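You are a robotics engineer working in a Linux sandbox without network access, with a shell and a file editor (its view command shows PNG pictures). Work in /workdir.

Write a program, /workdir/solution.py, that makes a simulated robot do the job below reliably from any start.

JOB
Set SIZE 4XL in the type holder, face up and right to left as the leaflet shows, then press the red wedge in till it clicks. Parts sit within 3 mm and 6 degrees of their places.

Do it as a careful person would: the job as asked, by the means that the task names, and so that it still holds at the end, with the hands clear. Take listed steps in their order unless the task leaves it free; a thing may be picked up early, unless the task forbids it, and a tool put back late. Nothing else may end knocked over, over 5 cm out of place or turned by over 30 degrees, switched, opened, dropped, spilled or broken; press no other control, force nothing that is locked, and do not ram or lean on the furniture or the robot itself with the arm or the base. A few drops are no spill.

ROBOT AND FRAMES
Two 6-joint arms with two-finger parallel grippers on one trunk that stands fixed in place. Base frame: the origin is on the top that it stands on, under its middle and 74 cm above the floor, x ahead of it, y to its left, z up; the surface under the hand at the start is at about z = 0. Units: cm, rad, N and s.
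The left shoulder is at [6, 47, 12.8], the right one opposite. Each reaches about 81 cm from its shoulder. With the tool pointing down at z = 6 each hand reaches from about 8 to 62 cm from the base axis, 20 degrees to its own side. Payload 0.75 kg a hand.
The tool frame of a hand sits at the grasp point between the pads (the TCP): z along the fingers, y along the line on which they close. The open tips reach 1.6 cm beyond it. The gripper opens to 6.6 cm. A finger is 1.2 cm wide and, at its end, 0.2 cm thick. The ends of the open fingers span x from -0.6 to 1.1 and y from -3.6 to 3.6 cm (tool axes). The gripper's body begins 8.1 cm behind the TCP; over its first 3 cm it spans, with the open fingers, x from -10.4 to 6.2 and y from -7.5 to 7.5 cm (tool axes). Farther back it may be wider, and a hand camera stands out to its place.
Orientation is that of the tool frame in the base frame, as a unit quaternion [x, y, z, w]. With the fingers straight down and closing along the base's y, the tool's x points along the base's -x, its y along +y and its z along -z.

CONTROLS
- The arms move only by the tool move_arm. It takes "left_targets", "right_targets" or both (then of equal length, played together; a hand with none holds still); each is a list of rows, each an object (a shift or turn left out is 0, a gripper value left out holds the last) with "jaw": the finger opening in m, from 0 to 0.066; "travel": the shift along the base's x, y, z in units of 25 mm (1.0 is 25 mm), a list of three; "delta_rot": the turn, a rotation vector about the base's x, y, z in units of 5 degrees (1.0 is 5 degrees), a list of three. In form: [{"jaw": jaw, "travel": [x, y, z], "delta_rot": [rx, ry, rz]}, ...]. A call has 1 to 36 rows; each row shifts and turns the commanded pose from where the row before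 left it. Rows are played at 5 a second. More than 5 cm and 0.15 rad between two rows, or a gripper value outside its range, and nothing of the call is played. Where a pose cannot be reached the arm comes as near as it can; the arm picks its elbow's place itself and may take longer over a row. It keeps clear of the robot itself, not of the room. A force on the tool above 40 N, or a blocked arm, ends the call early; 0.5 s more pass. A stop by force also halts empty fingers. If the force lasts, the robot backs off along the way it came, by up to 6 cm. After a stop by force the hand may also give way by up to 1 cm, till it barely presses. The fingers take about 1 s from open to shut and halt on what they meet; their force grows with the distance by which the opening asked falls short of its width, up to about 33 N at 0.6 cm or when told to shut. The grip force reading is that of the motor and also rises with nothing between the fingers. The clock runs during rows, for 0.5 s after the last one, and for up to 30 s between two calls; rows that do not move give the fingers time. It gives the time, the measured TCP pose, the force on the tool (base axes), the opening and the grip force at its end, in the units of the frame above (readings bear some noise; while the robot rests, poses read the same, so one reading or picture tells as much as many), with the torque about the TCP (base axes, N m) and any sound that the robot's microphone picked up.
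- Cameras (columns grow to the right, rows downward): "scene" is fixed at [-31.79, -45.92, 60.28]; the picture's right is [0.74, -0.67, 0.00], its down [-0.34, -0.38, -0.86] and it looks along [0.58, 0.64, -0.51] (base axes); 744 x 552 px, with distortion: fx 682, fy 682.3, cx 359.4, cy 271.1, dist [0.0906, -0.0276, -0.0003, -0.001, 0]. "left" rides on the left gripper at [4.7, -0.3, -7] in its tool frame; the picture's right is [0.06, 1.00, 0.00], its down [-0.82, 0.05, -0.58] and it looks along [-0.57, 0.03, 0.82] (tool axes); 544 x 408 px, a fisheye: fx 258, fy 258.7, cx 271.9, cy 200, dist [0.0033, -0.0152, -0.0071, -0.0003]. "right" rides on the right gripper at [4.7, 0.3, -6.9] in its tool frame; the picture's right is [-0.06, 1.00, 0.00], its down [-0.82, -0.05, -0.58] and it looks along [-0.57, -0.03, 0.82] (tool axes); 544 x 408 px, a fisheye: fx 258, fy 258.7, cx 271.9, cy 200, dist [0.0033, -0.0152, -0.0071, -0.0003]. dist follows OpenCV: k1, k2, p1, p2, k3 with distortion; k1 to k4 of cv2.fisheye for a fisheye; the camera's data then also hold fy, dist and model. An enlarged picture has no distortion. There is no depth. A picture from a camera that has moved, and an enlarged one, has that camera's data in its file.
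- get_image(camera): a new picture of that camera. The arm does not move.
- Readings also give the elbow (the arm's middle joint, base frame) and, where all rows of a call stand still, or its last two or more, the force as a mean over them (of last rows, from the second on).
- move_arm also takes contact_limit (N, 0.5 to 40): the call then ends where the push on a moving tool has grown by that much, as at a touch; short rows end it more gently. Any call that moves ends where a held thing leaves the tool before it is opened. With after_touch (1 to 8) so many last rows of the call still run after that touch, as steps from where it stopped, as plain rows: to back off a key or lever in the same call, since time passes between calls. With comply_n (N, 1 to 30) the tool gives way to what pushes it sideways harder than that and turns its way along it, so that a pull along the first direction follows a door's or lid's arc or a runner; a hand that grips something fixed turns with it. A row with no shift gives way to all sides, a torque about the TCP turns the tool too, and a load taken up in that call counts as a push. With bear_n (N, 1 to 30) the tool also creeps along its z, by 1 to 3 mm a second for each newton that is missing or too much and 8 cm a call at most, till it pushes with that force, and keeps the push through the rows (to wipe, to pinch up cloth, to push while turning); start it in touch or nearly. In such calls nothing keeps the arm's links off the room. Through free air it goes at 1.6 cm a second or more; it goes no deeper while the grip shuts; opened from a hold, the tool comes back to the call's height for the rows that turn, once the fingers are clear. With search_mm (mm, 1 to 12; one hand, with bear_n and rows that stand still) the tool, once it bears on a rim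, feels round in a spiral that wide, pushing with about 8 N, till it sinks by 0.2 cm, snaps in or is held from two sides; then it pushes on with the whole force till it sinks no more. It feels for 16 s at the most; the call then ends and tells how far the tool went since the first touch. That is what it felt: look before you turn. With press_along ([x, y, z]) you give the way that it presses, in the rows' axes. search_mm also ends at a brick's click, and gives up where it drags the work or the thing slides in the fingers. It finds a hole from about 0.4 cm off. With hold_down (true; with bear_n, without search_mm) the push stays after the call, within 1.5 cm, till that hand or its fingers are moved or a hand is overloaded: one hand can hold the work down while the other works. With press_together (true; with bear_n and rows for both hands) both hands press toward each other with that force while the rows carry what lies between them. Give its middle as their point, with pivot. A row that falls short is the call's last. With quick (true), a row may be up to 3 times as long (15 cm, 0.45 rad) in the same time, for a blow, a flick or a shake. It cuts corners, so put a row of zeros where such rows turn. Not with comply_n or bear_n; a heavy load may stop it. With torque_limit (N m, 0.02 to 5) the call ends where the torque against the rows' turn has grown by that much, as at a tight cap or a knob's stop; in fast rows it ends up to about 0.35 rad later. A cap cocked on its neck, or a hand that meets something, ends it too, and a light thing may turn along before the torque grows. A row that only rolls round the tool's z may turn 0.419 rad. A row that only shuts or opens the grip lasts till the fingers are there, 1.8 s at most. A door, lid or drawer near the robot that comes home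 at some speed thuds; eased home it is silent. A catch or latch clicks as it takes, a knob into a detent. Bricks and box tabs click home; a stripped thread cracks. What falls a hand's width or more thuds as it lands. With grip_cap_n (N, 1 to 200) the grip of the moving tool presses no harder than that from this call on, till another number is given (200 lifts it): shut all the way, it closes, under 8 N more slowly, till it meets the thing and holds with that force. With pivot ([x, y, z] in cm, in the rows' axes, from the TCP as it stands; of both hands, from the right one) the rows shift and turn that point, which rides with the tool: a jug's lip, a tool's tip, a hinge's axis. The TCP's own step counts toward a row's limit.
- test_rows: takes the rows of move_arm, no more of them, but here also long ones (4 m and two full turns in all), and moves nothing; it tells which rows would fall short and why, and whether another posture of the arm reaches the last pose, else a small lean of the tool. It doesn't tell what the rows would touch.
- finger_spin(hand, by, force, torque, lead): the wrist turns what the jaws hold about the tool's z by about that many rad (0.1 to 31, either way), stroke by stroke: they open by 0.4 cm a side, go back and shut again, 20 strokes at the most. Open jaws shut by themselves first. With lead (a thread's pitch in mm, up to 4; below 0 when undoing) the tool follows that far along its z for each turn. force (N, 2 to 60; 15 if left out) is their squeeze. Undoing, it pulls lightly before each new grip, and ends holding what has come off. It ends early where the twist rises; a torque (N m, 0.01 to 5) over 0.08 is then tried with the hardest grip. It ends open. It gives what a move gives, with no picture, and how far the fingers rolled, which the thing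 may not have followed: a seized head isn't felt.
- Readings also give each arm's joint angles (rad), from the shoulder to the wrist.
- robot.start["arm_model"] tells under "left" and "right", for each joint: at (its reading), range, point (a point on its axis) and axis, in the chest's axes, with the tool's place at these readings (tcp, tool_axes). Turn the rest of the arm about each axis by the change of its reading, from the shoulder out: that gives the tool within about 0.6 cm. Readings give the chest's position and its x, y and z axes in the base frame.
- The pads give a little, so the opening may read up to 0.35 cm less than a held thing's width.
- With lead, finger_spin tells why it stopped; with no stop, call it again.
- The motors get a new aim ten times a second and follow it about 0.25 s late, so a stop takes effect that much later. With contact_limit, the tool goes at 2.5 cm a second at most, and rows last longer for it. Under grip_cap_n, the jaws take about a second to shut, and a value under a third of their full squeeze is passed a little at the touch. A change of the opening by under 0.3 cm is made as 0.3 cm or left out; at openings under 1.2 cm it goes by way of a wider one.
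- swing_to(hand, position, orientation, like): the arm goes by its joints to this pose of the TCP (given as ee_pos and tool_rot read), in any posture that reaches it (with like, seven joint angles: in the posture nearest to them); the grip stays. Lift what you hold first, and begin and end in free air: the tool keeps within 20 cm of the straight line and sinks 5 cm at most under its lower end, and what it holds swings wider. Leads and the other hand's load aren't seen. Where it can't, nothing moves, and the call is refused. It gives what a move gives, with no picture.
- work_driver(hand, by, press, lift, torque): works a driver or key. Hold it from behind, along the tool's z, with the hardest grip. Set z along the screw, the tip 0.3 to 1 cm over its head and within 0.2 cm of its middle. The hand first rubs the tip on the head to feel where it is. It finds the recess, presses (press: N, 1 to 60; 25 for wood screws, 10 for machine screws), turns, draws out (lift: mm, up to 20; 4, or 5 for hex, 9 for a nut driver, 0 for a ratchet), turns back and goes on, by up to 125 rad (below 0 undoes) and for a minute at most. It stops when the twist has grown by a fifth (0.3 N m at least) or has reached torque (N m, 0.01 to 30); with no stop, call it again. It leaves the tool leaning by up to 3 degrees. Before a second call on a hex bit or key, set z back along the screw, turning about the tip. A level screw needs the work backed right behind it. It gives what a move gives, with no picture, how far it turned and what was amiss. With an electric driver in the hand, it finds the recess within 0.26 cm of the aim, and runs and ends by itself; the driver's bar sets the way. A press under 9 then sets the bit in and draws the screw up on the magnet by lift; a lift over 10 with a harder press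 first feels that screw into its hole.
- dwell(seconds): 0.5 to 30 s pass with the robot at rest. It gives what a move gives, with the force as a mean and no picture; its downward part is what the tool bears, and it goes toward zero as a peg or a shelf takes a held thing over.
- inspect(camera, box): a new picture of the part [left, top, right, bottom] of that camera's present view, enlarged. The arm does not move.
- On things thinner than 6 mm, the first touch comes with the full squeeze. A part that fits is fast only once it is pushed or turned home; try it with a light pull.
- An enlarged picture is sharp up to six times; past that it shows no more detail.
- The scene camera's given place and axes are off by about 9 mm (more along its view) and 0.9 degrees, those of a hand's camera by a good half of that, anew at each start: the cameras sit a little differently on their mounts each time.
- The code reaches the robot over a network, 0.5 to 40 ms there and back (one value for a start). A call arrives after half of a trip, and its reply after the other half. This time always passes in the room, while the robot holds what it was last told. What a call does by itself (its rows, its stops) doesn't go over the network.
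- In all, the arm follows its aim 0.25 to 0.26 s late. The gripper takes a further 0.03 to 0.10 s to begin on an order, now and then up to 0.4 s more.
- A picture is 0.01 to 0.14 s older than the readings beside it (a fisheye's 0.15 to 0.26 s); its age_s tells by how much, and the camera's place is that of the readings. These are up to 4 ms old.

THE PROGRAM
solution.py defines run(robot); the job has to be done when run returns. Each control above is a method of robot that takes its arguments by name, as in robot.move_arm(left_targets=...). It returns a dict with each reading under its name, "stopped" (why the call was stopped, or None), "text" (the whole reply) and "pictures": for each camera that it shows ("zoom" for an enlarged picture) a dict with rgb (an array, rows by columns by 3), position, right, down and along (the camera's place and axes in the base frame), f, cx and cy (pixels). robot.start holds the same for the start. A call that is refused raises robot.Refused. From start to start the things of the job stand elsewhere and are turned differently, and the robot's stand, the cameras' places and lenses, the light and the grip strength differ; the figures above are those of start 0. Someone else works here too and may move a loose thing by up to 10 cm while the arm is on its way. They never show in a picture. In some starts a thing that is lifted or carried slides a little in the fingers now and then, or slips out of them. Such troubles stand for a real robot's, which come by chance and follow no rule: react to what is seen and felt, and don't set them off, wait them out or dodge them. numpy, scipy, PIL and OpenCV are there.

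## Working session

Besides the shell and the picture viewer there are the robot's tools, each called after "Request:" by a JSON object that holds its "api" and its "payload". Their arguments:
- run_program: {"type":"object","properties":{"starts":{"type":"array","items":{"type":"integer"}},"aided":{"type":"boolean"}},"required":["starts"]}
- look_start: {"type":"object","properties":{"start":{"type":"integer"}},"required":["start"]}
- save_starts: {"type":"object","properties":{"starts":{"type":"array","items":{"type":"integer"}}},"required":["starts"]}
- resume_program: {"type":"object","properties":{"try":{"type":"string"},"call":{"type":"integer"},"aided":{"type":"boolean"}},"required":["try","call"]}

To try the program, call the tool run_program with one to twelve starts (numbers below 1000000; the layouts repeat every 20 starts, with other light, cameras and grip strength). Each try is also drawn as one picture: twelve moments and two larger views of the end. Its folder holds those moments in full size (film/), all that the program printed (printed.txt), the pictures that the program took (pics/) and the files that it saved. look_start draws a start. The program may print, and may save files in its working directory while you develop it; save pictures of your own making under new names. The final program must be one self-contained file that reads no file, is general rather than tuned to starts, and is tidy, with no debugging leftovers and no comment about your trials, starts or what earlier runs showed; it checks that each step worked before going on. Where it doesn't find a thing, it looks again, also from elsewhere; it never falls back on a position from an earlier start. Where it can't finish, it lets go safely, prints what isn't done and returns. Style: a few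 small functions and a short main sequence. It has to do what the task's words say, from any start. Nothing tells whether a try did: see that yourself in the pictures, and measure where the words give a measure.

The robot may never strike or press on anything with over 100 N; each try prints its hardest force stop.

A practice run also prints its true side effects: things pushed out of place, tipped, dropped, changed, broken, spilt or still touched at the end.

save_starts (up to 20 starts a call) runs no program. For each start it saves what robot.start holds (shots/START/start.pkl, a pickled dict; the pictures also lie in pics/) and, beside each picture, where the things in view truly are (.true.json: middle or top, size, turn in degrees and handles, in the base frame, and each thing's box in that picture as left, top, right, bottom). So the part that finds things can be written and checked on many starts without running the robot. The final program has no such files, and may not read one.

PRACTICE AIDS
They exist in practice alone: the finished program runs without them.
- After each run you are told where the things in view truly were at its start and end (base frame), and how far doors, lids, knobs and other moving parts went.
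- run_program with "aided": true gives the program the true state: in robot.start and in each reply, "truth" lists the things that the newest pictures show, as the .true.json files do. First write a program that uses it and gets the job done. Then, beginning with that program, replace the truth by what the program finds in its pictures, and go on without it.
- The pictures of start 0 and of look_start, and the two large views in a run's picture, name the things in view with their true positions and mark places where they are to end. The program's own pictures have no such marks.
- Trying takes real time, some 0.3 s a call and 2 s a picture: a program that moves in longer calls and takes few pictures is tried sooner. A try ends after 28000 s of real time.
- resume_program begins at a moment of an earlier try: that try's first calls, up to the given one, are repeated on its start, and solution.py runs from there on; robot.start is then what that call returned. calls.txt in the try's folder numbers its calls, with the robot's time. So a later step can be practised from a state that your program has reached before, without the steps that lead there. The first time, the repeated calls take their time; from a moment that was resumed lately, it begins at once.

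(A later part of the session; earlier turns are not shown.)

```bash
cd /workdir; ls; ls src dev runs | head -150; wc -l src/*.py
```

```text
detail.txt
dev
pics
runs
shots
solution.py
src
start0
dev:
a.png
b.png
ba1.py
base.py
build.sh
c.png
debug.py
exp1.py
exp2.py
exp3.py
exp4.py
exp5.py
exp6.py
exp7.py
exp8.py
exp9.py
fing1.py
gfit.pkl
gfit2.pkl
gl1.py
gl2.py
handeye.pkl
hfit.pkl
hold1.py
hold2.py
hpar.pkl
kin.py
lib.py
ls.py
m.py
m0.png
m12.png
m18.png
m6.png
mb.py
mk_cal.py
mkhold.py
mkpart.py
mont.py
ov.py
resume.py
shot.py
show.py
t1.py
t_cal.py
t_cal2.py
t_dims.py
t_false.py
t_false2.py
t_slot.py
tab.py
tab.txt
vis.py

runs:
002_start1
003_start0
004_start0
005_start0
006_start14
006_start3
006_start5
006_start8
007_start0
008_start0
009_start0
009_start3
010_start1
010_start15
010_start5
010_start8
011_start1
012_start13
012_start15
012_start16
012_start18
012_start5
012_start6
012_start8
013_start0
014_start0
015_start0
016_start0
017_start0
018_start0
019_start0
019_start3
020_start0
020_start15
020_start5
020_start8
021_start8
022_start8
023_start0
023_start15
023_start5
023_start8
024_start0
024_start15
024_start5
024_start8
025_start15
026_start15
027_start15
028_start8
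029_start8
030_start1
030_start17
030_start18
030_start8
031_start10
031_start11
031_start2
031_start4
031_start7
031_start9
032_start12
032_start19
032_start23
032_start26
032_start33
032_start34
033_start33
034_start33
036_start33
037_start33
038_start20
038_start25
038_start28
038_start32
038_start35
038_start36

src:
10_geo.py
20_hand.py
30_view.py
40_parts.py
45_spot.py
50_plan.py
60_work.py
   72 src/10_geo.py
  200 src/20_hand.py
  154 src/30_view.py
  146 src/40_parts.py
  207 src/45_spot.py
  293 src/50_plan.py
  396 src/60_work.py
 1468 total
```

```bash
cd /workdir; cat src/10_geo.py src/20_hand.py src/30_view.py
```

```text
"""Sets SIZE 4XL in the type holder and locks it with the red wedge.

Lengths are in cm, angles in rad unless named otherwise; poses are 4 x 4 matrices.
A part's frame sits at the middle of its foot: x is the letter's up, y runs along
the row, z is up. The holder's frame sits on the table under its middle.
The arms read their pose well only relative to nearby poses, so every fine move
is planned from a picture that the same hand has just taken.
"""
import collections
import contextlib
import functools
import itertools
import re

import cv2
import numpy as np
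from scipy.spatial.transform import Rotation


# ---------------------------------------------------------------- geometry

def pose(place=(0, 0, 0), turn=(0, 0, 0)):
    """Pose from a place and a rotation vector or matrix."""
    turn = np.array(turn, float)
    result = np.eye(4)
    result[:3, :3] = turn if turn.ndim == 2 else cv2.Rodrigues(turn)[0]
    result[:3, 3] = place
    return result


def turned(x=0, y=0, z=0):
    """Pure rotation from a rotation vector in degrees."""
    return pose(turn=np.radians([x, y, z]))


def inverse(frame):
    return pose(-frame[:3, :3].T @ frame[:3, 3], frame[:3, :3].T)


def carry(frame, points):
    return np.asarray(points, float) @ frame[:3, :3].T + frame[:3, 3]


def offset(start, end):
    """Shift and rotation vector, in the base's axes, that lead from one pose to another."""
    turn = cv2.Rodrigues(end[:3, :3] @ start[:3, :3].T)[0]
    return np.r_[end[:3, 3] - start[:3, 3], turn.ravel()]


def raised(frame, height):
    return pose((0, 0, height)) @ frame


def tilt(frame):
    """The angle between a frame's z and the vertical, in degrees."""
    return np.degrees(np.arccos(np.clip(frame[2, 2], -1, 1)))


def levelled(frame):
    """A pose with its most upright axis made vertical, unless that leans too far for a thing that rests flat."""
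    steepest = np.argmax(np.abs(frame[2, :3]))
    turn = np.cross(frame[:3, steepest], (0, 0, np.sign(frame[2, steepest])))
    return frame if np.linalg.norm(turn) > 0.17 else pose(frame[:3, 3], pose(turn=turn)[:3, :3] @ frame[:3, :3])


def unit(vectors):
    return vectors / np.linalg.norm(vectors, axis=-1, keepdims=True)


class Trouble(Exception):
    """A step did not work."""


# ---------------------------------------------------------------- the arms

JOINTS = [0, 1, 3, 4, 5, 6]
FRICTION_PLAY = np.array([3, 13, 5, 1, 4, 2]) / 1000    # how far a joint trails its aim
BACK_OFF = np.array([12, 28, 24, 20, 22, 16]) / 1000    # enough to unstick each joint
STILL = {"travel": [0, 0, 0]}
DOWN = turned(y=180)


def camera_pose(picture):
    axes = Rotation.from_matrix(np.transpose([picture["right"], picture["down"], picture["along"]]))
    return pose(picture["position"], axes.as_matrix())


class Arm:
    """The geometry of one arm."""

    def __init__(self, model, chest, sign):
        self.sign = sign
        self.zero = np.array(model["at"])[JOINTS]
        self.limits = np.array(model["range"])[JOINTS]
        self.pivots = np.array(model["point"])[JOINTS] + chest
        self.axes = unit(np.array(model["axis"])[JOINTS])
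        self.zero_tool = pose(model["tcp"] + chest, np.transpose(model["tool_axes"]))

    def forward(self, joints):
        """Tool pose and Jacobian."""
        frame, axes, pivots = np.eye(4), [], []
        for axis, pivot, angle in zip(self.axes, self.pivots, joints - self.zero):
            axes.append(frame[:3, :3] @ axis)
            pivots.append(carry(frame, pivot))
            turn = cv2.Rodrigues(axis * angle)[0]
            frame = frame @ pose(pivot - turn @ pivot, turn)
        frame = frame @ self.zero_tool
        return frame, np.c_[np.cross(axes, frame[:3, 3] - np.array(pivots)), axes].T

    def solve(self, tool, joints):
        """The joint angles nearest to the given ones that give a tool pose, or come closest."""
        for _ in range(25):
            frame, jacobian = self.forward(joints)
            error = offset(frame, tool)
            if np.abs(error).max() < 1e-4:
                break
            step = np.linalg.solve(jacobian.T @ jacobian + 1e-6 * np.eye(6), jacobian.T @ error)
            joints = joints + step / max(1, np.abs(step).max() / 0.5)
        return joints

    def posture(self, tool, spare=1):
        """Elbow-up joint angles for a tool pose, or None if it is out of reach, with room to spare."""
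        wrist = carry(tool, (0, 0, -20)) - self.pivots[1]
        if not 17 + 3 * spare < np.linalg.norm(wrist) < 60.3 - 1.6 * spare:
            return None
        bearing = np.arctan2(wrist[1], wrist[0])
        roll = (np.arctan2(-tool[0, 1], tool[1, 1]) - bearing + np.pi) % (2 * np.pi) - np.pi
        joints = self.solve(tool, np.array([-self.sign * bearing, 0.2, 1.3, 0, 1.6, self.sign * roll]))
        joints[5] = (joints[5] + np.pi) % (2 * np.pi) - np.pi
        inside = np.minimum(joints - self.limits[:, 0], self.limits[:, 1] - joints).min() > 0.02 + 0.18 * spare
        reached = np.abs(offset(self.forward(joints)[0], tool)).max() < 0.01
        return joints if inside and reached and abs(joints[3]) < 1.5 - 0.2 * spare and joints[4] > 0 else None


class Hand:
    """A gripper with its camera and arm. tool is its reading, corrected by the tilt that the camera has seen."""

    def __init__(self, robot, side):
        self.robot, self.side = robot, side
        self.sign = 1 if side == "left" else -1
        self.arm = Arm(robot.start["arm_model"][side], np.array(robot.start["chest position"]), self.sign)
        self.play = np.zeros(6)
        self.skew = np.eye(3)      # from the orientation as read to the true one
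        self.mount = np.eye(4)     # correction of the camera's place, in the tool frame
        self.held = None           # pose of the part that it holds, in the tool frame
        self.clicked = False
        self.read(robot.start)
        self.fisheye = robot.start["pictures"][side]
        self.lens = inverse(self.reading) @ camera_pose(self.fisheye)

    def read(self, reply):
        self.reply = reply
        self.reading = pose(reply[self.side + "_ee_pos"],
                            Rotation.from_quat(reply[self.side + "_tool_rot"]).as_matrix())
        self.width = reply[self.side + "_width"]
        self.clicked |= bool(re.search("heard:.*(snap|click)", reply.get("text", "")))
        self.joints = self.arm.solve(self.reading, np.array(reply[self.side + "_joint angles"])[JOINTS])

    @property
    def tool(self):
        return pose(self.reading[:3, 3], self.skew @ self.reading[:3, :3])

    def as_read(self, tool):
        return pose(tool[:3, 3], self.skew.T @ tool[:3, :3])

    def level(self, frame):
        """Learn the tilt from a thing that has just been seen resting flat on some side. Returns its pose anew."""
        relative = inverse(self.tool) @ frame
        self.skew = pose(turn=offset(frame, levelled(frame))[3:])[:3, :3] @ self.skew
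        return self.tool @ relative

    def ask(self, control, **arguments):
        try:
            return control(**arguments)
        except self.robot.Refused as refusal:
            raise Trouble(refusal) from None

    def play_rows(self, rows, **options):
        self.read(self.ask(self.robot.move_arm, **{self.side + "_targets": rows}, **options))
        if self.reply["stopped"] or options:
            self.play = np.zeros(6)
        if self.reply["stopped"] and "search_mm" not in options:
            raise Trouble(self.reply["stopped"])

    def follow(self, path):
        """Play a list of joint angles, with each joint's aim led by its friction."""
        joints = self.joints
        aim, rows = self.arm.forward(joints + self.play)[0], []
        for goal in path:
            self.play = np.clip(self.play + 4 * (goal - joints), -FRICTION_PLAY, FRICTION_PLAY)
            joints, last, aim = goal, aim, self.arm.forward(goal + self.play)[0]
            step = offset(last, aim)
            parts = int(max(np.linalg.norm(step[:3]) / 4.5, np.linalg.norm(step[3:]) / 0.14)) + 1
            step /= parts
            rows += parts * [{"travel": list(step[:3] / 2.5), "delta_rot": list(np.degrees(step[3:]) / 5)}]
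        rows.append(STILL)
        for first in range(0, len(rows), 36):
            self.play_rows(rows[first:first + 36])

    def move(self, tool, pace=2.5):
        """Move the TCP along a straight line, by about pace per row."""
        tool = self.as_read(tool)
        near = np.linalg.norm(offset(self.reading, tool) / [10, 10, 10, .3, .3, .3]) < 1
        goal = self.arm.solve(tool, self.joints) if near else self.arm.posture(tool, spare=0)
        if goal is None:
            raise Trouble("a pose is out of reach")
        shift = tool[:3, 3] - self.reading[:3, 3]
        count = int(max(np.linalg.norm(shift) / pace, np.abs(goal - self.joints)[3:].sum() / 0.1)) + 1
        path = []
        for share in np.arange(1, count + 1) / count:
            joints = self.joints + share * (goal - self.joints)
            turn = self.arm.forward(joints)[0][:3, :3]
            path.append(self.arm.solve(pose(self.reading[:3, 3] + share * shift, turn), joints))
        self.follow(path)

    def shift(self, by, pace=2.5):
        self.move(pose(by) @ self.tool, pace)

    def settle(self, tool, within, tries=8):
        """Come to rest within the given distances (tool axes) of a pose in free air.

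        Joints stick, so each try backs all of them off and comes in the same way,
        from above, with the aim corrected by the last miss.
        """
        jacobian = self.arm.forward(self.joints)[1]
        up = np.sign(np.linalg.solve(jacobian, [0, 0, 1, 0, 0, 0]))
        against = -np.sign(jacobian[:2, 0] @ jacobian[:2, 3])
        back = BACK_OFF * [1, up[1], up[2], against, up[4], 1]
        for attempt in range(tries):
            miss = offset(self.reading, self.as_read(tool))
            miss[3:] *= np.abs(miss[3:]) > 0.008
            if attempt and (np.abs(miss[:3] @ tool[:3, :3]) < within).all() and np.abs(miss[3:]).max() < 0.02:
                return
            miss *= 1 if attempt < 2 else 0.75
            aim = pose(self.reading[:3, 3] + miss[:3], pose(turn=miss[3:])[:3, :3] @ self.reading[:3, :3])
            goal = self.arm.solve(aim, self.joints)
            self.follow([(self.joints + goal + back) / 2] + [goal + back * share for share in (1, 1, .75, .5, .25, 0)])

    def jaw(self, width):
        self.play_rows([{"jaw": width / 100}, STILL])

    def bear_down(self, force):
        """Creep down till the tool bears on something with about that force."""
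        for _ in range(10):
            height = self.reading[2, 3]
            self.play_rows([STILL] * 13, bear_n=force, press_along=[0, 0, -1])
            if "out of reach" in self.reply["text"]:
                raise Trouble("the arm can't go any lower here")
            if height - self.reading[2, 3] < 0.25:
                return

    def ease(self):
        """Take back the sideways push with which the tool leans on something."""
        for _ in range(2):
            self.play_rows([{"travel": list(np.multiply(self.reply[self.side + "_force"], (1, 1, 0)) / 150)}, STILL])

    def feel_for_hole(self):
        self.play_rows([STILL] * 10, bear_n=5, press_along=[0, 0, -1], search_mm=4)

    def picture(self, point, radius):
        """An enlarged view of a ball round a point."""
        camera = self.tool @ self.mount @ self.lens
        x, y, z = carry(inverse(camera), point)
        aside, f = np.hypot(x, y) + 1e-9, self.fisheye["f"]
        half = np.clip(f * np.arctan2(radius, np.hypot(aside, z)), 40, 170)
        middle = f * np.arctan2(aside, z) * np.array([x, y]) / aside + [self.fisheye["cx"], self.fisheye["cy"]]
        middle = np.clip(middle, half, np.array(self.fisheye["rgb"].shape[1::-1]) - half)
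        frame = [int(edge) for edge in (*middle - half, *middle + half)]
        view = View(self.ask(self.robot.inspect, camera=self.side, box=frame)["pictures"]["zoom"], camera)
        for side in (1, -1):
            view.hide(carry(self.tool, finger_corners(side, self.width, 5)))
        return view

# ---------------------------------------------------------------- pictures

Match = collections.namedtuple("Match", "frame share merit")    # share: of the edges that agree with the picture


class View:
    """An enlarged picture with its camera, and a mask of what is hidden in it."""

    def __init__(self, picture, camera):
        self.rgb, self.f = picture["rgb"], picture["f"]
        self.centre = np.array([picture["cx"], picture["cy"]])
        self.camera, self.eye = camera, camera[:3, 3]
        self.logs = cv2.GaussianBlur(np.log(self.rgb.astype(np.float32) + 20), (0, 0), 0.8)
        self.shown = np.ones(self.rgb.shape[:2], np.float32)

    def pixels(self, points):
        local = (points - self.eye) @ self.camera[:3, :3]
        return local[..., :2] / np.maximum(local[..., 2:], 0.5) * self.f + self.centre

    def hide(self, corners):
        """Mask what a convex body covers."""
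        hull = cv2.convexHull(self.pixels(corners).astype(np.int32))
        cv2.fillConvexPoly(self.shown, hull, 0)
        cv2.polylines(self.shown, [hull], True, 0, 7)

    def shows(self, points):
        return sample(self.shown, self.pixels(points)[None])[0] > 0.99


def sample(image, pixels):
    return cv2.remap(image, pixels.astype(np.float32), None, cv2.INTER_LINEAR)


def along_lines(lines, gap):
    """Points on straight edges, each with its edge's direction, as an n x 2 x 3 array."""
    edges = []
    for start, end in np.array(lines, float):
        count = max(3, int(np.linalg.norm(end - start) / gap))
        edges += [(start + share * (end - start), unit(end - start)) for share in np.linspace(0, 1, count + 2)[1:-1]]
    return np.array(edges)


def cross_sections(view, frame, edges, span):
    """For each edge point: its pixel, its normal, the contrast along that normal and whether it shows."""
    points = carry(frame, edges[:, 0])
    pixels = view.pixels(points)
    tangents = unit(view.pixels(carry(frame, edges[:, 0] + 0.01 * edges[:, 1])) - pixels)
    normals = tangents[:, ::-1] * [1, -1]
    line = pixels[:, None] + normals[:, None] * np.arange(-span - 1, span + 2)[:, None]
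    colours = sum(sample(view.logs, line + tangents[:, None] * aside) for aside in (-3, -1.5, 0, 1.5, 3)) / 5
    contrast = np.linalg.norm(colours[:, 2:] - colours[:, :-2], axis=2)
    usable = sample(view.shown, line) > 0.99
    return pixels, normals, contrast * (usable[:, 2:] & usable[:, :-2]), usable[:, span + 1]


def nearest_edges(view, frame, edges, span):
    """The picture's edge next to each edge point: its pixel, its normal and a weight."""
    pixels, normals, contrast, shown = cross_sections(view, frame, edges, span + 1)
    before, here, after = contrast[:, :-2], contrast[:, 1:-1], contrast[:, 2:]
    peaks = here * (here >= before) * (here >= after) * (before * after > 0)
    steps = np.arange(-span, span + 1)
    best = np.argmax(np.minimum(peaks, 0.25) * np.exp(-(steps / span) ** 2), axis=1)
    low, peak, high = (values[np.arange(len(best)), best] for values in (before, peaks, after))
    distance = steps[best] + np.clip(0.5 * (low - high) / np.minimum(low - 2 * peak + high, -1e-6), -0.5, 0.5)
    return pixels + normals * distance[:, None], normals, np.clip((peak - 0.03) / 0.12, 0, 1) * shown, shown


def fit(view, frame, edges, doubt, spans=(8, 6, 4, 3, 2)):
    """Refine a pose so that its edges lie on the picture's.

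    doubt is how far the pose may be off, along and about its own axes.
    """
    frame = pose(frame[:3, 3], Rotation.from_matrix(frame[:3, :3]).as_matrix())
    change, stiffness = np.zeros(6), np.diag(4 / np.square(doubt))
    for span in spans:
        found, normals, weights, shown = nearest_edges(view, frame @ pose(change[:3], change[3:]), edges, span)

        def misses(trial):
            points = carry(frame @ pose(trial[:3], trial[3:]), edges[:, 0])
            return ((view.pixels(points) - found) * normals).sum(axis=1)

        for _ in range(3):
            miss = misses(change)
            slopes = np.array([(misses(change + 1e-4 * step) - miss) / 1e-4 for step in np.eye(6)])
            weighted = slopes * weights / (1 + (miss / (0.3 * span)) ** 2)
            change = change - np.linalg.solve(weighted @ slopes.T + stiffness, weighted @ miss + stiffness @ change)
    agree, count = weights @ (np.abs(misses(change)) < 1.2), max(shown.sum(), len(edges) / 4)
    return Match(frame @ pose(change[:3], change[3:]), agree / count, agree - count / 2)


def slide(view, frame, edges, reach):
    """Shift a pose across the view, by up to reach (one, or one each way), to where its edges meet most contrast."""
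    pixel = np.median((carry(frame, edges[:, 0]) - view.eye) @ view.camera[:3, 2]) / view.f
    step = int(np.clip(np.max(reach) / pixel / 12, 2, 4))
    right, down = np.clip(np.broadcast_to(reach, 2) / pixel / step, 0, 40).astype(int)
    span = int(step * np.hypot(right, down)) + 1
    _, normals, contrast, _ = cross_sections(view, frame, edges, span)
    contrast = cv2.dilate(np.minimum(contrast, 0.2), np.ones((1, 2 * step - 1)))
    shifts = step * np.mgrid[-right:right + 1, -down:down + 1].reshape(2, -1).T
    scores = contrast[np.arange(len(edges)), np.rint(shifts @ normals.T).astype(int) + span].mean(axis=1)
    return pose(view.camera[:3, :2] @ shifts[np.argmax(scores)] * pixel) @ frame, scores.max()


def best_of(*matches):
    return max(matches, key=lambda match: match.merit)


def register(view, guesses, outline, doubt, reach):
    """The best fit from several poses that are up to reach off. outline gives the edges seen from an eye."""
    def edges(frame):
        return outline(carry(inverse(frame), view.eye))

    slid = sorted((slide(view, guess, edges(guess), reach) for guess in guesses), key=lambda result: -result[1])
    return best_of(*(fit(view, frame, edges(frame), doubt) for frame, _ in slid[:6]))


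def in_depth(view, frame, point, reach, step):
    """Copies of a pose, moved by up to reach along the line of sight to one of its points."""
    sight, count = unit(carry(frame, point) - view.eye), int(reach / step)
    return [pose(sight * step * index) @ frame for index in range(-count, count + 1)]


# ---------------------------------------------------------------- the fingers

TIP = 1.6    # from the TCP to the fingertips


def finger_corners(side, width, length):
    """Corners of the last part of a finger in the tool frame: four at the tip, four farther back."""
    inner = width / 2 - 0.01
    tip = np.array([(0.5, inner, TIP), (-0.5, inner, TIP), (0.5, inner + 0.155, TIP), (-0.5, inner + 0.155, TIP)])
    flare = np.array([(0.194, 0.092, -1), (-0.335, 0.092, -1), (0.194, 0.459, -1), (-0.335, 0.459, -1)])
    return np.r_[tip, tip + length * flare] * [1, side, 1]


def calibrate(hand):
    """Find from the fingertips where the hand's camera really sits."""
    hand.jaw(4)
    fingers = [finger_corners(side, hand.width, 1.5) for side in (1, -1)]
    edges = along_lines([finger[pair] for finger in fingers for pair in ([0, 1], [0, 2], [1, 5], [2, 6])], 0.08)
    for _ in range(6):
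        view = hand.picture(carry(hand.tool, (0, 0, TIP)), 4)
        table = np.median(view.logs, axis=(0, 1))
        view.logs = np.clip(view.logs, table - 0.8, table - 0.2)    # leaves only dark on light
        view.shown[:] = 1
        guesses = [guess for aside in itertools.product(np.linspace(-1.6, 1.6, 5), repeat=2)
                   for guess in in_depth(view, pose(view.camera[:3, :2] @ aside) @ hand.tool, (0, 0, TIP), 2.5, 0.2)]
        match = register(view, guesses, lambda eye: edges, [1, 1, 1, .005, .005, .005], 0.45)
        if match.share > 0.8:
            hand.mount = inverse(match.frame) @ hand.tool
            return
        hand.shift((3, 0, 0))
    raise Trouble("the fingertips do not show")
```

```bash
cd /workdir; cat src/40_parts.py src/45_spot.py
```

```text
# ---------------------------------------------------------------- the parts and the holder

ROW = ["S", "I", "Z", "E", "blank", "4", "X", "L", "wedge"]    # from the holder's right end
WIDTH = {"S": 1.22, "I": 0.8, "Z": 1.18, "E": 1.11, "blank": 0.94, "4": 1.31, "X": 1.37, "L": 1.1,
         "wedge": 1.8, "T": 1.43, "M": 1.6}
DEPTH, FACE, STROKE = 1.8, 2.3, 0.118
SHOULDER = {name: 2.08 for name in WIDTH} | {"blank": 2.04, "wedge": 2.35}
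GLYPHS = {    # middle lines of the strokes, as (y, x)
    "S": [[(.37, .42), (.27, .54), (.02, .61), (-.22, .55), (-.32, .42), (-.28, .23), (-.15, .07), (.22, -.06),
           (.37, -.3), (.29, -.5), (0, -.57), (-.29, -.52), (-.39, -.37)]],
    "I": [[(0, -.575), (0, .575)]],
    "Z": [[(-.365, .58), (.365, .58), (-.365, -.58), (.365, -.58)]],
    "E": [[(.33, .58), (-.335, .58), (-.335, -.58), (.33, -.58)], [(-.335, .02), (.225, .02)]],
    "4": [[(.215, -.575), (.215, .575), (-.415, -.255), (.435, -.255)]],
    "X": [[(-.46, -.575), (.46, .575)], [(-.46, .575), (.46, -.575)]],
    "L": [[(-.315, .58), (-.315, -.58), (.345, -.58)]],
    "T": [[(-.485, .575), (.485, .575)], [(0, .575), (0, -.58)]],
    "M": [[(-.57, -.58), (-.57, .58), (0, -.24), (.57, .58), (.57, -.58)]],
}
EITHER_WAY = ("I", "Z", "X", "blank", "wedge")    # the same after half a turn
RESTS = [np.eye(4), turned(x=90), turned(x=-90), turned(y=90), turned(y=-90), turned(x=180)]
FLOOR, RIM, SLOT_END = 4.6, 5.4, 5.61
KNOB = 4.05    # height of the wedge


def seat(name):
    """A part's place in the holder's frame."""
    before = sum(WIDTH[part] + 0.02 for part in ROW[:ROW.index(name)]) + (0.23 if name == "wedge" else 0.02)
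    return pose((0, before + WIDTH[name] / 2 - SLOT_END, FLOOR))


def box(low, high):
    return np.array(list(itertools.product(*zip(low, high))), float)


def corners(name):
    """Corners of a box round a part."""
    height = {"blank": SHOULDER["blank"], "wedge": KNOB}.get(name, FACE)
    return box((-DEPTH / 2, -WIDTH[name] / 2, 0), (DEPTH / 2, WIDTH[name] / 2, height))


def half_height(name, frame):
    """Half the height of a part's body as it stands or lies."""
    return np.abs(frame[2, :3]) @ (DEPTH, WIDTH[name], SHOULDER[name]) / 2


def middle(name):
    return np.array([0, 0, SHOULDER[name] / 2])


def swivelled(name, frame, **turn):
    """A part's pose after a turn about its middle."""
    return frame @ pose(middle(name)) @ turned(**turn) @ pose(-middle(name))


def laid_flat(name, frame):
    """A part's pose, levelled about its middle."""
    return levelled(frame @ pose(middle(name))) @ pose(-middle(name))


def circle(radius, height):
    angles = np.linspace(0, 2 * np.pi, 25)
    return np.c_[radius * np.cos(angles), radius * np.sin(angles), np.full(25, height)]


@functools.cache
def glyph_picture(name):
    """A type's face at 200 pixels a cm, with x down the rows and y along the columns."""
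    picture = np.zeros((400, 400), np.uint8)
    for stroke in GLYPHS[name]:
        cv2.polylines(picture, [np.rint(np.array(stroke) * 200 + 200).astype(np.int32)], False, 1, int(STROKE * 400))
    return picture


@functools.cache
def glyph_edges(name):
    edges = []
    for contour in cv2.findContours(glyph_picture(name), cv2.RETR_LIST, cv2.CHAIN_APPROX_NONE)[0]:
        points = np.c_[(contour[:, 0, ::-1] - 200) / 200, np.full(len(contour), FACE)]
        edges.append(np.stack([points, unit(np.roll(points, -6, 0) - np.roll(points, 6, 0))], axis=1)[::16])
    return np.concatenate(edges)


def behind(eye, points, low, high):
    """Which points a box hides from an eye."""
    with np.errstate(divide="ignore"):
        near, far = np.sort([(low - eye) / (points - eye), (high - eye) / (points - eye)], axis=0)
    return (near.max(axis=1) < np.minimum(far.min(axis=1), 0.99)) & (far.min(axis=1) > 0)


def part_outline(name, eye):
    """The edges of a part that show from an eye in its frame."""
    half, top = WIDTH[name] / 2, SHOULDER[name]
    right = [(0.79, 0), (half, 0.6), (half, top)] if name == "wedge" else [(half, 0), (half, top)]
    section = np.array([(0, y, z) for y, z in right] + [(0, -y, z) for y, z in right[::-1]])
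    following = np.roll(section, -1, axis=0)
    facing = (unit(np.cross(following - section, (1, 0, 0))) * unit(eye - section)).sum(axis=1)
    ends, lines = np.array([(DEPTH / 2, 0, 0), (-DEPTH / 2, 0, 0)]), []
    sight = unit(eye - (0, 0, FACE))
    face_shows = name in GLYPHS and sight[2] > 0.2
    for index, (start, end) in enumerate(zip(section, following)):
        candidates = [(start + ends, facing[index], facing[index - 1])]
        candidates += [([start + side, end + side], facing[index], unit(side) @ unit(eye - side)) for side in ends]
        for line, first, second in candidates:
            under_glyph = face_shows and line[0][2] == line[1][2] == top and min(first, second) < -0.12
            faint = line[0][2] == line[1][2] == 0.6 and min(first, second) > 0.05
            if max(first, second) > 0.05 and not under_glyph and not faint:
                lines.append(line)
    if name in GLYPHS and abs(sight[2]) <= 0.2:    # the raised letter, seen edge on
        across = np.array([0.6, 0, 0] if abs(sight[1]) > abs(sight[0]) else [0, half - 0.25, 0])
        outermost = (0, 0, FACE) - np.sign(sight[2]) * np.sign(sight) * (across == 0) * (0.6, half - 0.3, 0)
        lines.append([outermost - across, outermost + across])
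    edges = along_lines(lines, 0.1)
    apparent = np.linalg.norm(np.cross(edges[:, 1], unit(eye - edges[:, 0])), axis=1)
    edges = edges[np.diff(np.floor(np.cumsum(apparent)), prepend=0) > 0]    # evenly spaced in the picture
    if face_shows:
        edges = np.r_[edges, glyph_edges(name)]
    if name == "wedge":
        edges = edges[~behind(eye, edges[:, 0], (-.72, -.72, 2.85), (.72, .72, KNOB))]
        rings = circle(0.62, KNOB), circle(0.77, KNOB - 0.15)
        edges = np.r_[edges, along_lines([ring[k:k + 2] for ring in rings for k in range(24)], 1)[::2]]
    return edges


def holder_outline(eye, row=()):
    """The edges of the holder that show from an eye in its frame, past the parts in it."""
    def lengthwise(x, start, end, z):
        return [((side * x, start, z), (side * x, end, z)) for side in (1, -1)]

    def across(y, start, end, z):
        return [((side * start, y, z), (side * end, y, z)) for side in (1, -1)]

    edges = np.r_[
        along_lines(lengthwise(1.728, -6.5, 6.5, RIM) + lengthwise(1.022, -6.5, 5.6, RIM)
                    + lengthwise(0.942, 5.75, 6.55, RIM + .02) + lengthwise(3.44, -7, 7, .82)
                    + lengthwise(1.19, 7.7, 9.7, .54) + lengthwise(1.19, -9.7, -7.7, .54), 0.25),
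        along_lines(across(-6.6, 0, 1.6, RIM) + across(6.6, 0, 1.6, RIM) + across(-5.69, 0, .9, RIM)
                    + across(5.696, 0, .9, RIM + .02) + across(7.52, 1.5, 3.1, .82) + across(-7.52, 1.5, 3.1, .82)
                    + across(9.77, 0, 1.1, .54) + across(-9.77, 0, 1.1, .54), 0.1)]
    edges = edges[~behind(eye, edges[:, 0], (-1.65, -6.55, 3.6), (1.65, 6.55, RIM - .05))]
    for name, place in zip(ROW, row):
        body = carry(place, corners(name) * (1.08, 1.08, 0.93))
        edges = edges[~behind(eye, edges[:, 0], body.min(axis=0), body.max(axis=0))]
    return edges


# ---------------------------------------------------------------- spotting things in a picture

Blob = collections.namedtuple("Blob", "frame length breadth filled")    # x runs along its length
LOOSE = (1, 1, 1, .06, .06, .1)    # how far a thing may be off a rough pose


class TopView:
    """A picture redrawn on a level plane, as greenness, warmth and brightness relative to the table."""
    SCALE = 20    # pixels a cm

    def __init__(self, view, height):
        self.view = view
        sight = view.camera[:3, :3] @ unit(np.r_[np.array(view.shown.shape[::-1]) / 2 - view.centre, view.f])
        distance = (height - view.eye[2]) / min(sight[2], -0.2)
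        half = int(min(distance * 400 / view.f, 18) * self.SCALE)
        self.origin = view.eye + sight * distance - np.array([half, half, 0]) / self.SCALE
        pixels = view.pixels(self.place(np.dstack(np.mgrid[:2 * half, :2 * half][::-1])))
        red, green, blue = cv2.split(cv2.GaussianBlur(view.logs, (0, 0), 0.3 * view.f / distance / self.SCALE))
        tints = np.dstack([green - (red + blue) / 2, red - blue, (red + green + blue) / 3])
        table = tints[(tints[..., 0] > 0.1) & (tints[..., 1] < 0.45)]
        tints -= np.median(table, axis=0) if len(table) > 5000 else (0.15, 0.1, 4.6)
        self.green, self.warm, self.bright = cv2.split(sample(tints, pixels))
        self.shown = sample(view.shown, pixels) > 0.99

    def place(self, pixels):
        return self.origin + np.insert(np.array(pixels, float), 2, 0, axis=-1) / self.SCALE

    def mask(self, colour):
        if colour == "stroke":
            disc = cv2.getStructuringElement(cv2.MORPH_ELLIPSE, (13, 13))
            return (cv2.morphologyEx(self.bright, cv2.MORPH_TOPHAT, disc) > 0.4) & (self.green > -0.25)
        return {"table": (np.abs(self.green) < 0.075) & (np.abs(self.warm) < 0.3),
                "grey": (self.green < -0.08) & (self.green > -0.24) & (self.warm < 0.22) & (self.bright > -0.35),
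                "red": (self.green < -0.3) & (self.warm > 0.3),
                "brass": (self.green > -0.03) & (self.warm > 0.55)}[colour]

    def blobs(self, colour):
        mask = cv2.morphologyEx((self.mask(colour) & self.shown).astype(np.uint8), cv2.MORPH_OPEN, np.ones((3, 3)))
        if colour in ("stroke", "red"):
            mask = cv2.morphologyEx(mask, cv2.MORPH_CLOSE, np.ones((3, 3) if colour == "stroke" else (25, 25)))
        for contour in cv2.findContours(mask, cv2.RETR_LIST, cv2.CHAIN_APPROX_NONE)[0]:
            centre, size, angle = cv2.minAreaRect(contour)
            if min(size) > 1 and cv2.contourArea(contour, True) < 0:
                yield Blob(pose(self.place(centre)) @ turned(z=angle + 90 * (size[1] > size[0])),
                           (max(size) + 1) / self.SCALE, (min(size) + 1) / self.SCALE,
                           cv2.contourArea(contour) / np.prod(size))


def colour_of(name):
    return {"blank": "grey", "wedge": "red"}.get(name, "brass")


def match_glyphs(view, faces):
    """For each letter, the best score and the part's pose among rough poses of a face's middle."""
    grid = np.dstack([*(np.mgrid[:40, :40] - 19.5) / 16, np.zeros((40, 40))])
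    sharpness = view.f / np.linalg.norm(faces[0][:3, 3] - view.eye) / 16
    yellow = cv2.GaussianBlur(view.rgb @ np.float32([0.5, 0.5, -0.3]), (0, 0), 0.4 * sharpness)
    patches = sample(yellow, view.pixels(np.concatenate([carry(face, grid) for face in faces])))
    for name in GLYPHS:
        margin = int(16 - 8 * WIDTH[name])
        template = cv2.resize(glyph_picture(name).astype(np.float32), (32, 32), interpolation=cv2.INTER_AREA)
        template = cv2.GaussianBlur(template, (3, 3), 0.6)[2:-2, margin:-margin]
        scores = cv2.matchTemplate(patches[:, margin:-margin], template, cv2.TM_CCOEFF_NORMED)
        scores[np.arange(len(scores)) % 40 > 12] = 0
        _, score, _, (column, row) = cv2.minMaxLoc(scores)
        yield score, name, faces[row // 40] @ pose(((row % 40 - 6) / 16, (column - 4) / 16, -FACE))


def spot_letters(top):
    """Name and rough pose of each standing letter."""
    for blob in top.blobs("stroke"):
        if 1.0 < blob.length < 2.2:
            step = 0.07 * np.linalg.norm(blob.frame[:3, 3] - top.view.eye)
            faces = [face @ turned(z=yaw) for face in in_depth(top.view, blob.frame, (0, 0, 0), 2.5 * step, step)
                     for yaw in range(0, 360, 8)]
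            score, name, frame = max(match_glyphs(top.view, faces), key=lambda result: result[0])
            if score > 0.8:
                yield name, frame


def spot_blocks(top, colour, letters):
    """Patches of a colour that have a part's size and are neither a standing letter nor the wedge's knob."""
    others = [carry(frame, middle(name)) for name, frame in letters]
    others += [blob.frame[:3, 3] for blob in top.blobs("red") if colour == "grey"]
    for blob in top.blobs(colour):
        cm = top.view.f / np.linalg.norm(blob.frame[:3, 3] - top.view.eye)
        taken = any(np.linalg.norm(top.view.pixels(other) - top.view.pixels(blob.frame[:3, 3])) < 1.3 * cm
                    for other in others)
        shaped = blob.filled > 0.7 or colour == "red"
        if 1.3 < blob.length < 4.2 and 0.55 < blob.breadth < 3.2 and shaped and not taken:
            yield blob


def oddness(colour, blob):
    """How unlike a part's upper side a patch is."""
    sides = {"grey": [(1.85, 1), (2, 1.8)], "red": [(2.3, 2)], "brass": [(2.1, 1.8), (2.1, 1.2)]}[colour]
    return min(np.hypot(blob.length - length, blob.breadth - breadth) for length, breadth in sides) \
        + (0 if colour == "red" else 3 * (1 - blob.filled))


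def fit_part(view, name, guesses, reach, doubt=LOOSE):
    return register(view, guesses, functools.partial(part_outline, name), doubt, reach)


def refit_part(view, name, frame, reach):
    """The match of a part that is up to reach off a pose. The search goes on while the match is poor."""
    best = fit_part(view, name, in_depth(view, frame, middle(name), reach, 0.35), reach)
    if best.share < 0.85:
        aside = [pose(view.camera[:3, :2] @ shift * reach) for shift in itertools.product((-0.6, 0, 0.6), repeat=2)]
        guesses = [swivelled(name, guess, z=yaw) for shift in aside for yaw in (-3, 3)
                   for guess in in_depth(view, shift @ frame, middle(name), 0.85 * reach, 0.4)]
        best = best_of(best, fit_part(view, name, guesses, 0.36 * reach))
    if best.share < 0.85:
        guesses = [swivelled(name, guess, x=x, y=y) for x, y in itertools.product((-4, 0, 4), repeat=2)
                   for guess in in_depth(view, best.frame, middle(name), 0.6, 0.3)]
        best = best_of(best, fit_part(view, name, guesses, 0.3))
    return best


def widths(view, plane):
    """How wide a red or brass part is at each 0.01 cm of its height, drawn on the y-z plane of a pose."""
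    z, y = np.mgrid[-100:330, -125:125] / 100
    warmth = sample(view.logs[..., 0] - view.logs[..., 2], view.pixels(carry(plane, np.dstack([0 * y, y, z]))))
    return (warmth > 0.55 * np.median(warmth[180:260, 95:155]) + 0.45 * np.percentile(warmth, 20)).sum(axis=1) / 100


def orient(view, name, part):
    """A part's pose, the right way round among those in which its body fills the same space."""
    x, y, _ = carry(inverse(part), view.eye)
    facing = swivelled(name, part, z=90 * round(np.degrees(np.arctan2(y, x)) / 90))
    if name == "wedge" and tilt(part) < 30:    # it tapers toward the foot on two of its sides
        profile = widths(view, facing @ pose((DEPTH / 2, 0, 0)))
        foot = min(np.argmax(profile > 1), 300)
        return facing if profile[foot + 80] - profile[foot + 15] > 0.13 else facing @ turned(z=90)
    if name in GLYPHS and 30 < tilt(part) < 150:    # the raised letter is narrower than the foot
        profile = widths(view, facing)
        ends = np.flatnonzero(profile > 0.15)
        upended = len(ends) > 100 and profile[ends[5:17]].mean() < profile[ends[-17:-5]].mean()
        return swivelled(name, part, x=180) if upended else part
    turn = {"blank": {"y": 90}, "wedge": {"z": 90}}.get(name, {"z": 0 if name in EITHER_WAY else 180})
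    return best_of(*(fit_part(view, name, [guess], 0.1) for guess in (part, swivelled(name, part, **turn)))).frame


def fit_block(view, name, blob):
    """The best match of a part, standing or toppled, to a patch of its colour."""
    matches = []
    for rest in RESTS:
        lying = pose((0, 0, -half_height(name, rest))) @ rest @ pose(-middle(name))
        guesses = [top @ turned(z=yaw) @ lying for top in in_depth(view, blob.frame, (0, 0, 0), 2.4, 0.8)
                   for yaw in range(0, 360, 10 if name == "wedge" else 90)]
        matches.append(fit_part(view, name, guesses, 0.9 if name == "wedge" else 0.4, (1, 1, 1, .15, .15, .15)))
        if name not in GLYPHS and matches[0].share > {"blank": 0.85, "wedge": 0.65}[name]:
            break
    return max(matches, key=lambda match: match.share + 0.05 * (match is matches[0]))


def recognise(view, name, height):
    """The pose of a part in a close picture, or None."""
    top = TopView(view, height)
    letters = list(spot_letters(top))
    read = [frame for letter, frame in letters if letter == name]
    frames = read or [fit_block(view, name, blob).frame for blob in spot_blocks(top, colour_of(name), letters)]
    matches = [refit_part(view, name, frame, 0.75) for frame in frames]
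    plain = not read and name != "wedge"    # a plain block is easily mistaken, the more so if it does not stand
    matches = [match for match in matches if match.share > (0.8 + 0.06 * (tilt(match.frame) > 30) if plain else 0.65)]
    return max(matches, key=lambda match: match.share).frame if matches else None


def spot_holder(top):
    """Matches of the holder, found by the red patch at its left end."""
    for blob in top.blobs("red"):
        if 1.4 < blob.length < 3 and 0.5 < blob.breadth < 1.5:
            guesses = [patch @ turned(z=yaw + side) @ pose((0, -6.14, -RIM)) for side in (0, 180) for yaw in (-4, 0, 4)
                       for patch in in_depth(top.view, pose(-3 * unit(blob.frame[:3, 3] - top.view.eye)) @ blob.frame,
                                             (0, 0, 0), 2.4, 0.8)]
            yield register(top.view, guesses, holder_outline, LOOSE, 0.5)


def refit_holder(view, frame, row):
    """The match of the holder when it is a few cm and degrees off a pose."""
    outline = functools.partial(holder_outline, row=row)
    guesses = [guess @ turned(z=yaw) for x in (-2, 0, 2) for y in np.arange(-2.4, 2.5, 1.2) for yaw in (-4, 0, 4)
               for guess in in_depth(view, frame @ pose((x, y, 0)), (0, 0, RIM), 1.6, 0.8)]
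    best = register(view, guesses, outline, LOOSE, 1.5)
    for x, pitch in 2 * [(0, 0), (0.7, 0), (-0.7, 0), (0, 3), (0, -3)]:    # it has many edges that look alike
        heading = pose(turn=(0, 0, offset(frame, best.frame)[5])) @ frame @ turned(x=pitch)
        rim = pose(carry(best.frame, (x, 0, RIM)), heading[:3, :3])
        guesses = [rim @ pose((0, y, z - RIM)) for y in np.arange(-0.9, 1, 0.3) for z in (-0.5, 0, 0.5)]
        best = max(best, register(view, guesses, outline, LOOSE, 0.2), key=lambda match: match.share)
        if best.share > 0.92:
            break
    return best


def spot_set_part(view, holder, name):
    """A part's pose in the holder's frame if it stands in the slot, at its seat or a little short of it."""
    def outline(eye):
        edges = part_outline(name, eye)
        return edges[edges[:, 0, 2] > SHOULDER[name] + (0.01 if name in GLYPHS else -0.01)]

    guesses = [holder @ pose((x, y, 0)) @ seat(name) for x in (-0.1, 0, 0.1) for y in np.arange(-0.3, 0.7, 0.1)]
    match = register(view, guesses, outline, (.2, .3, .15, .02, .02, .05), 0)
    place = inverse(holder) @ match.frame
    miss = offset(seat(name), place) - (0, 0.2, 0, 0, 0, 0)
    print(f' {name[0]}{match.share * 100:.0f}', offset(seat(name), place)[:3] if match.share < .85 or np.abs(miss).max() > .3 else f'{miss[1] + .2:.2f}', end='')  # DEBUG
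    return place if match.share > 0.65 and (np.abs(miss) < (.25, .6, .35, .1, .1, .15)).all() else None
```

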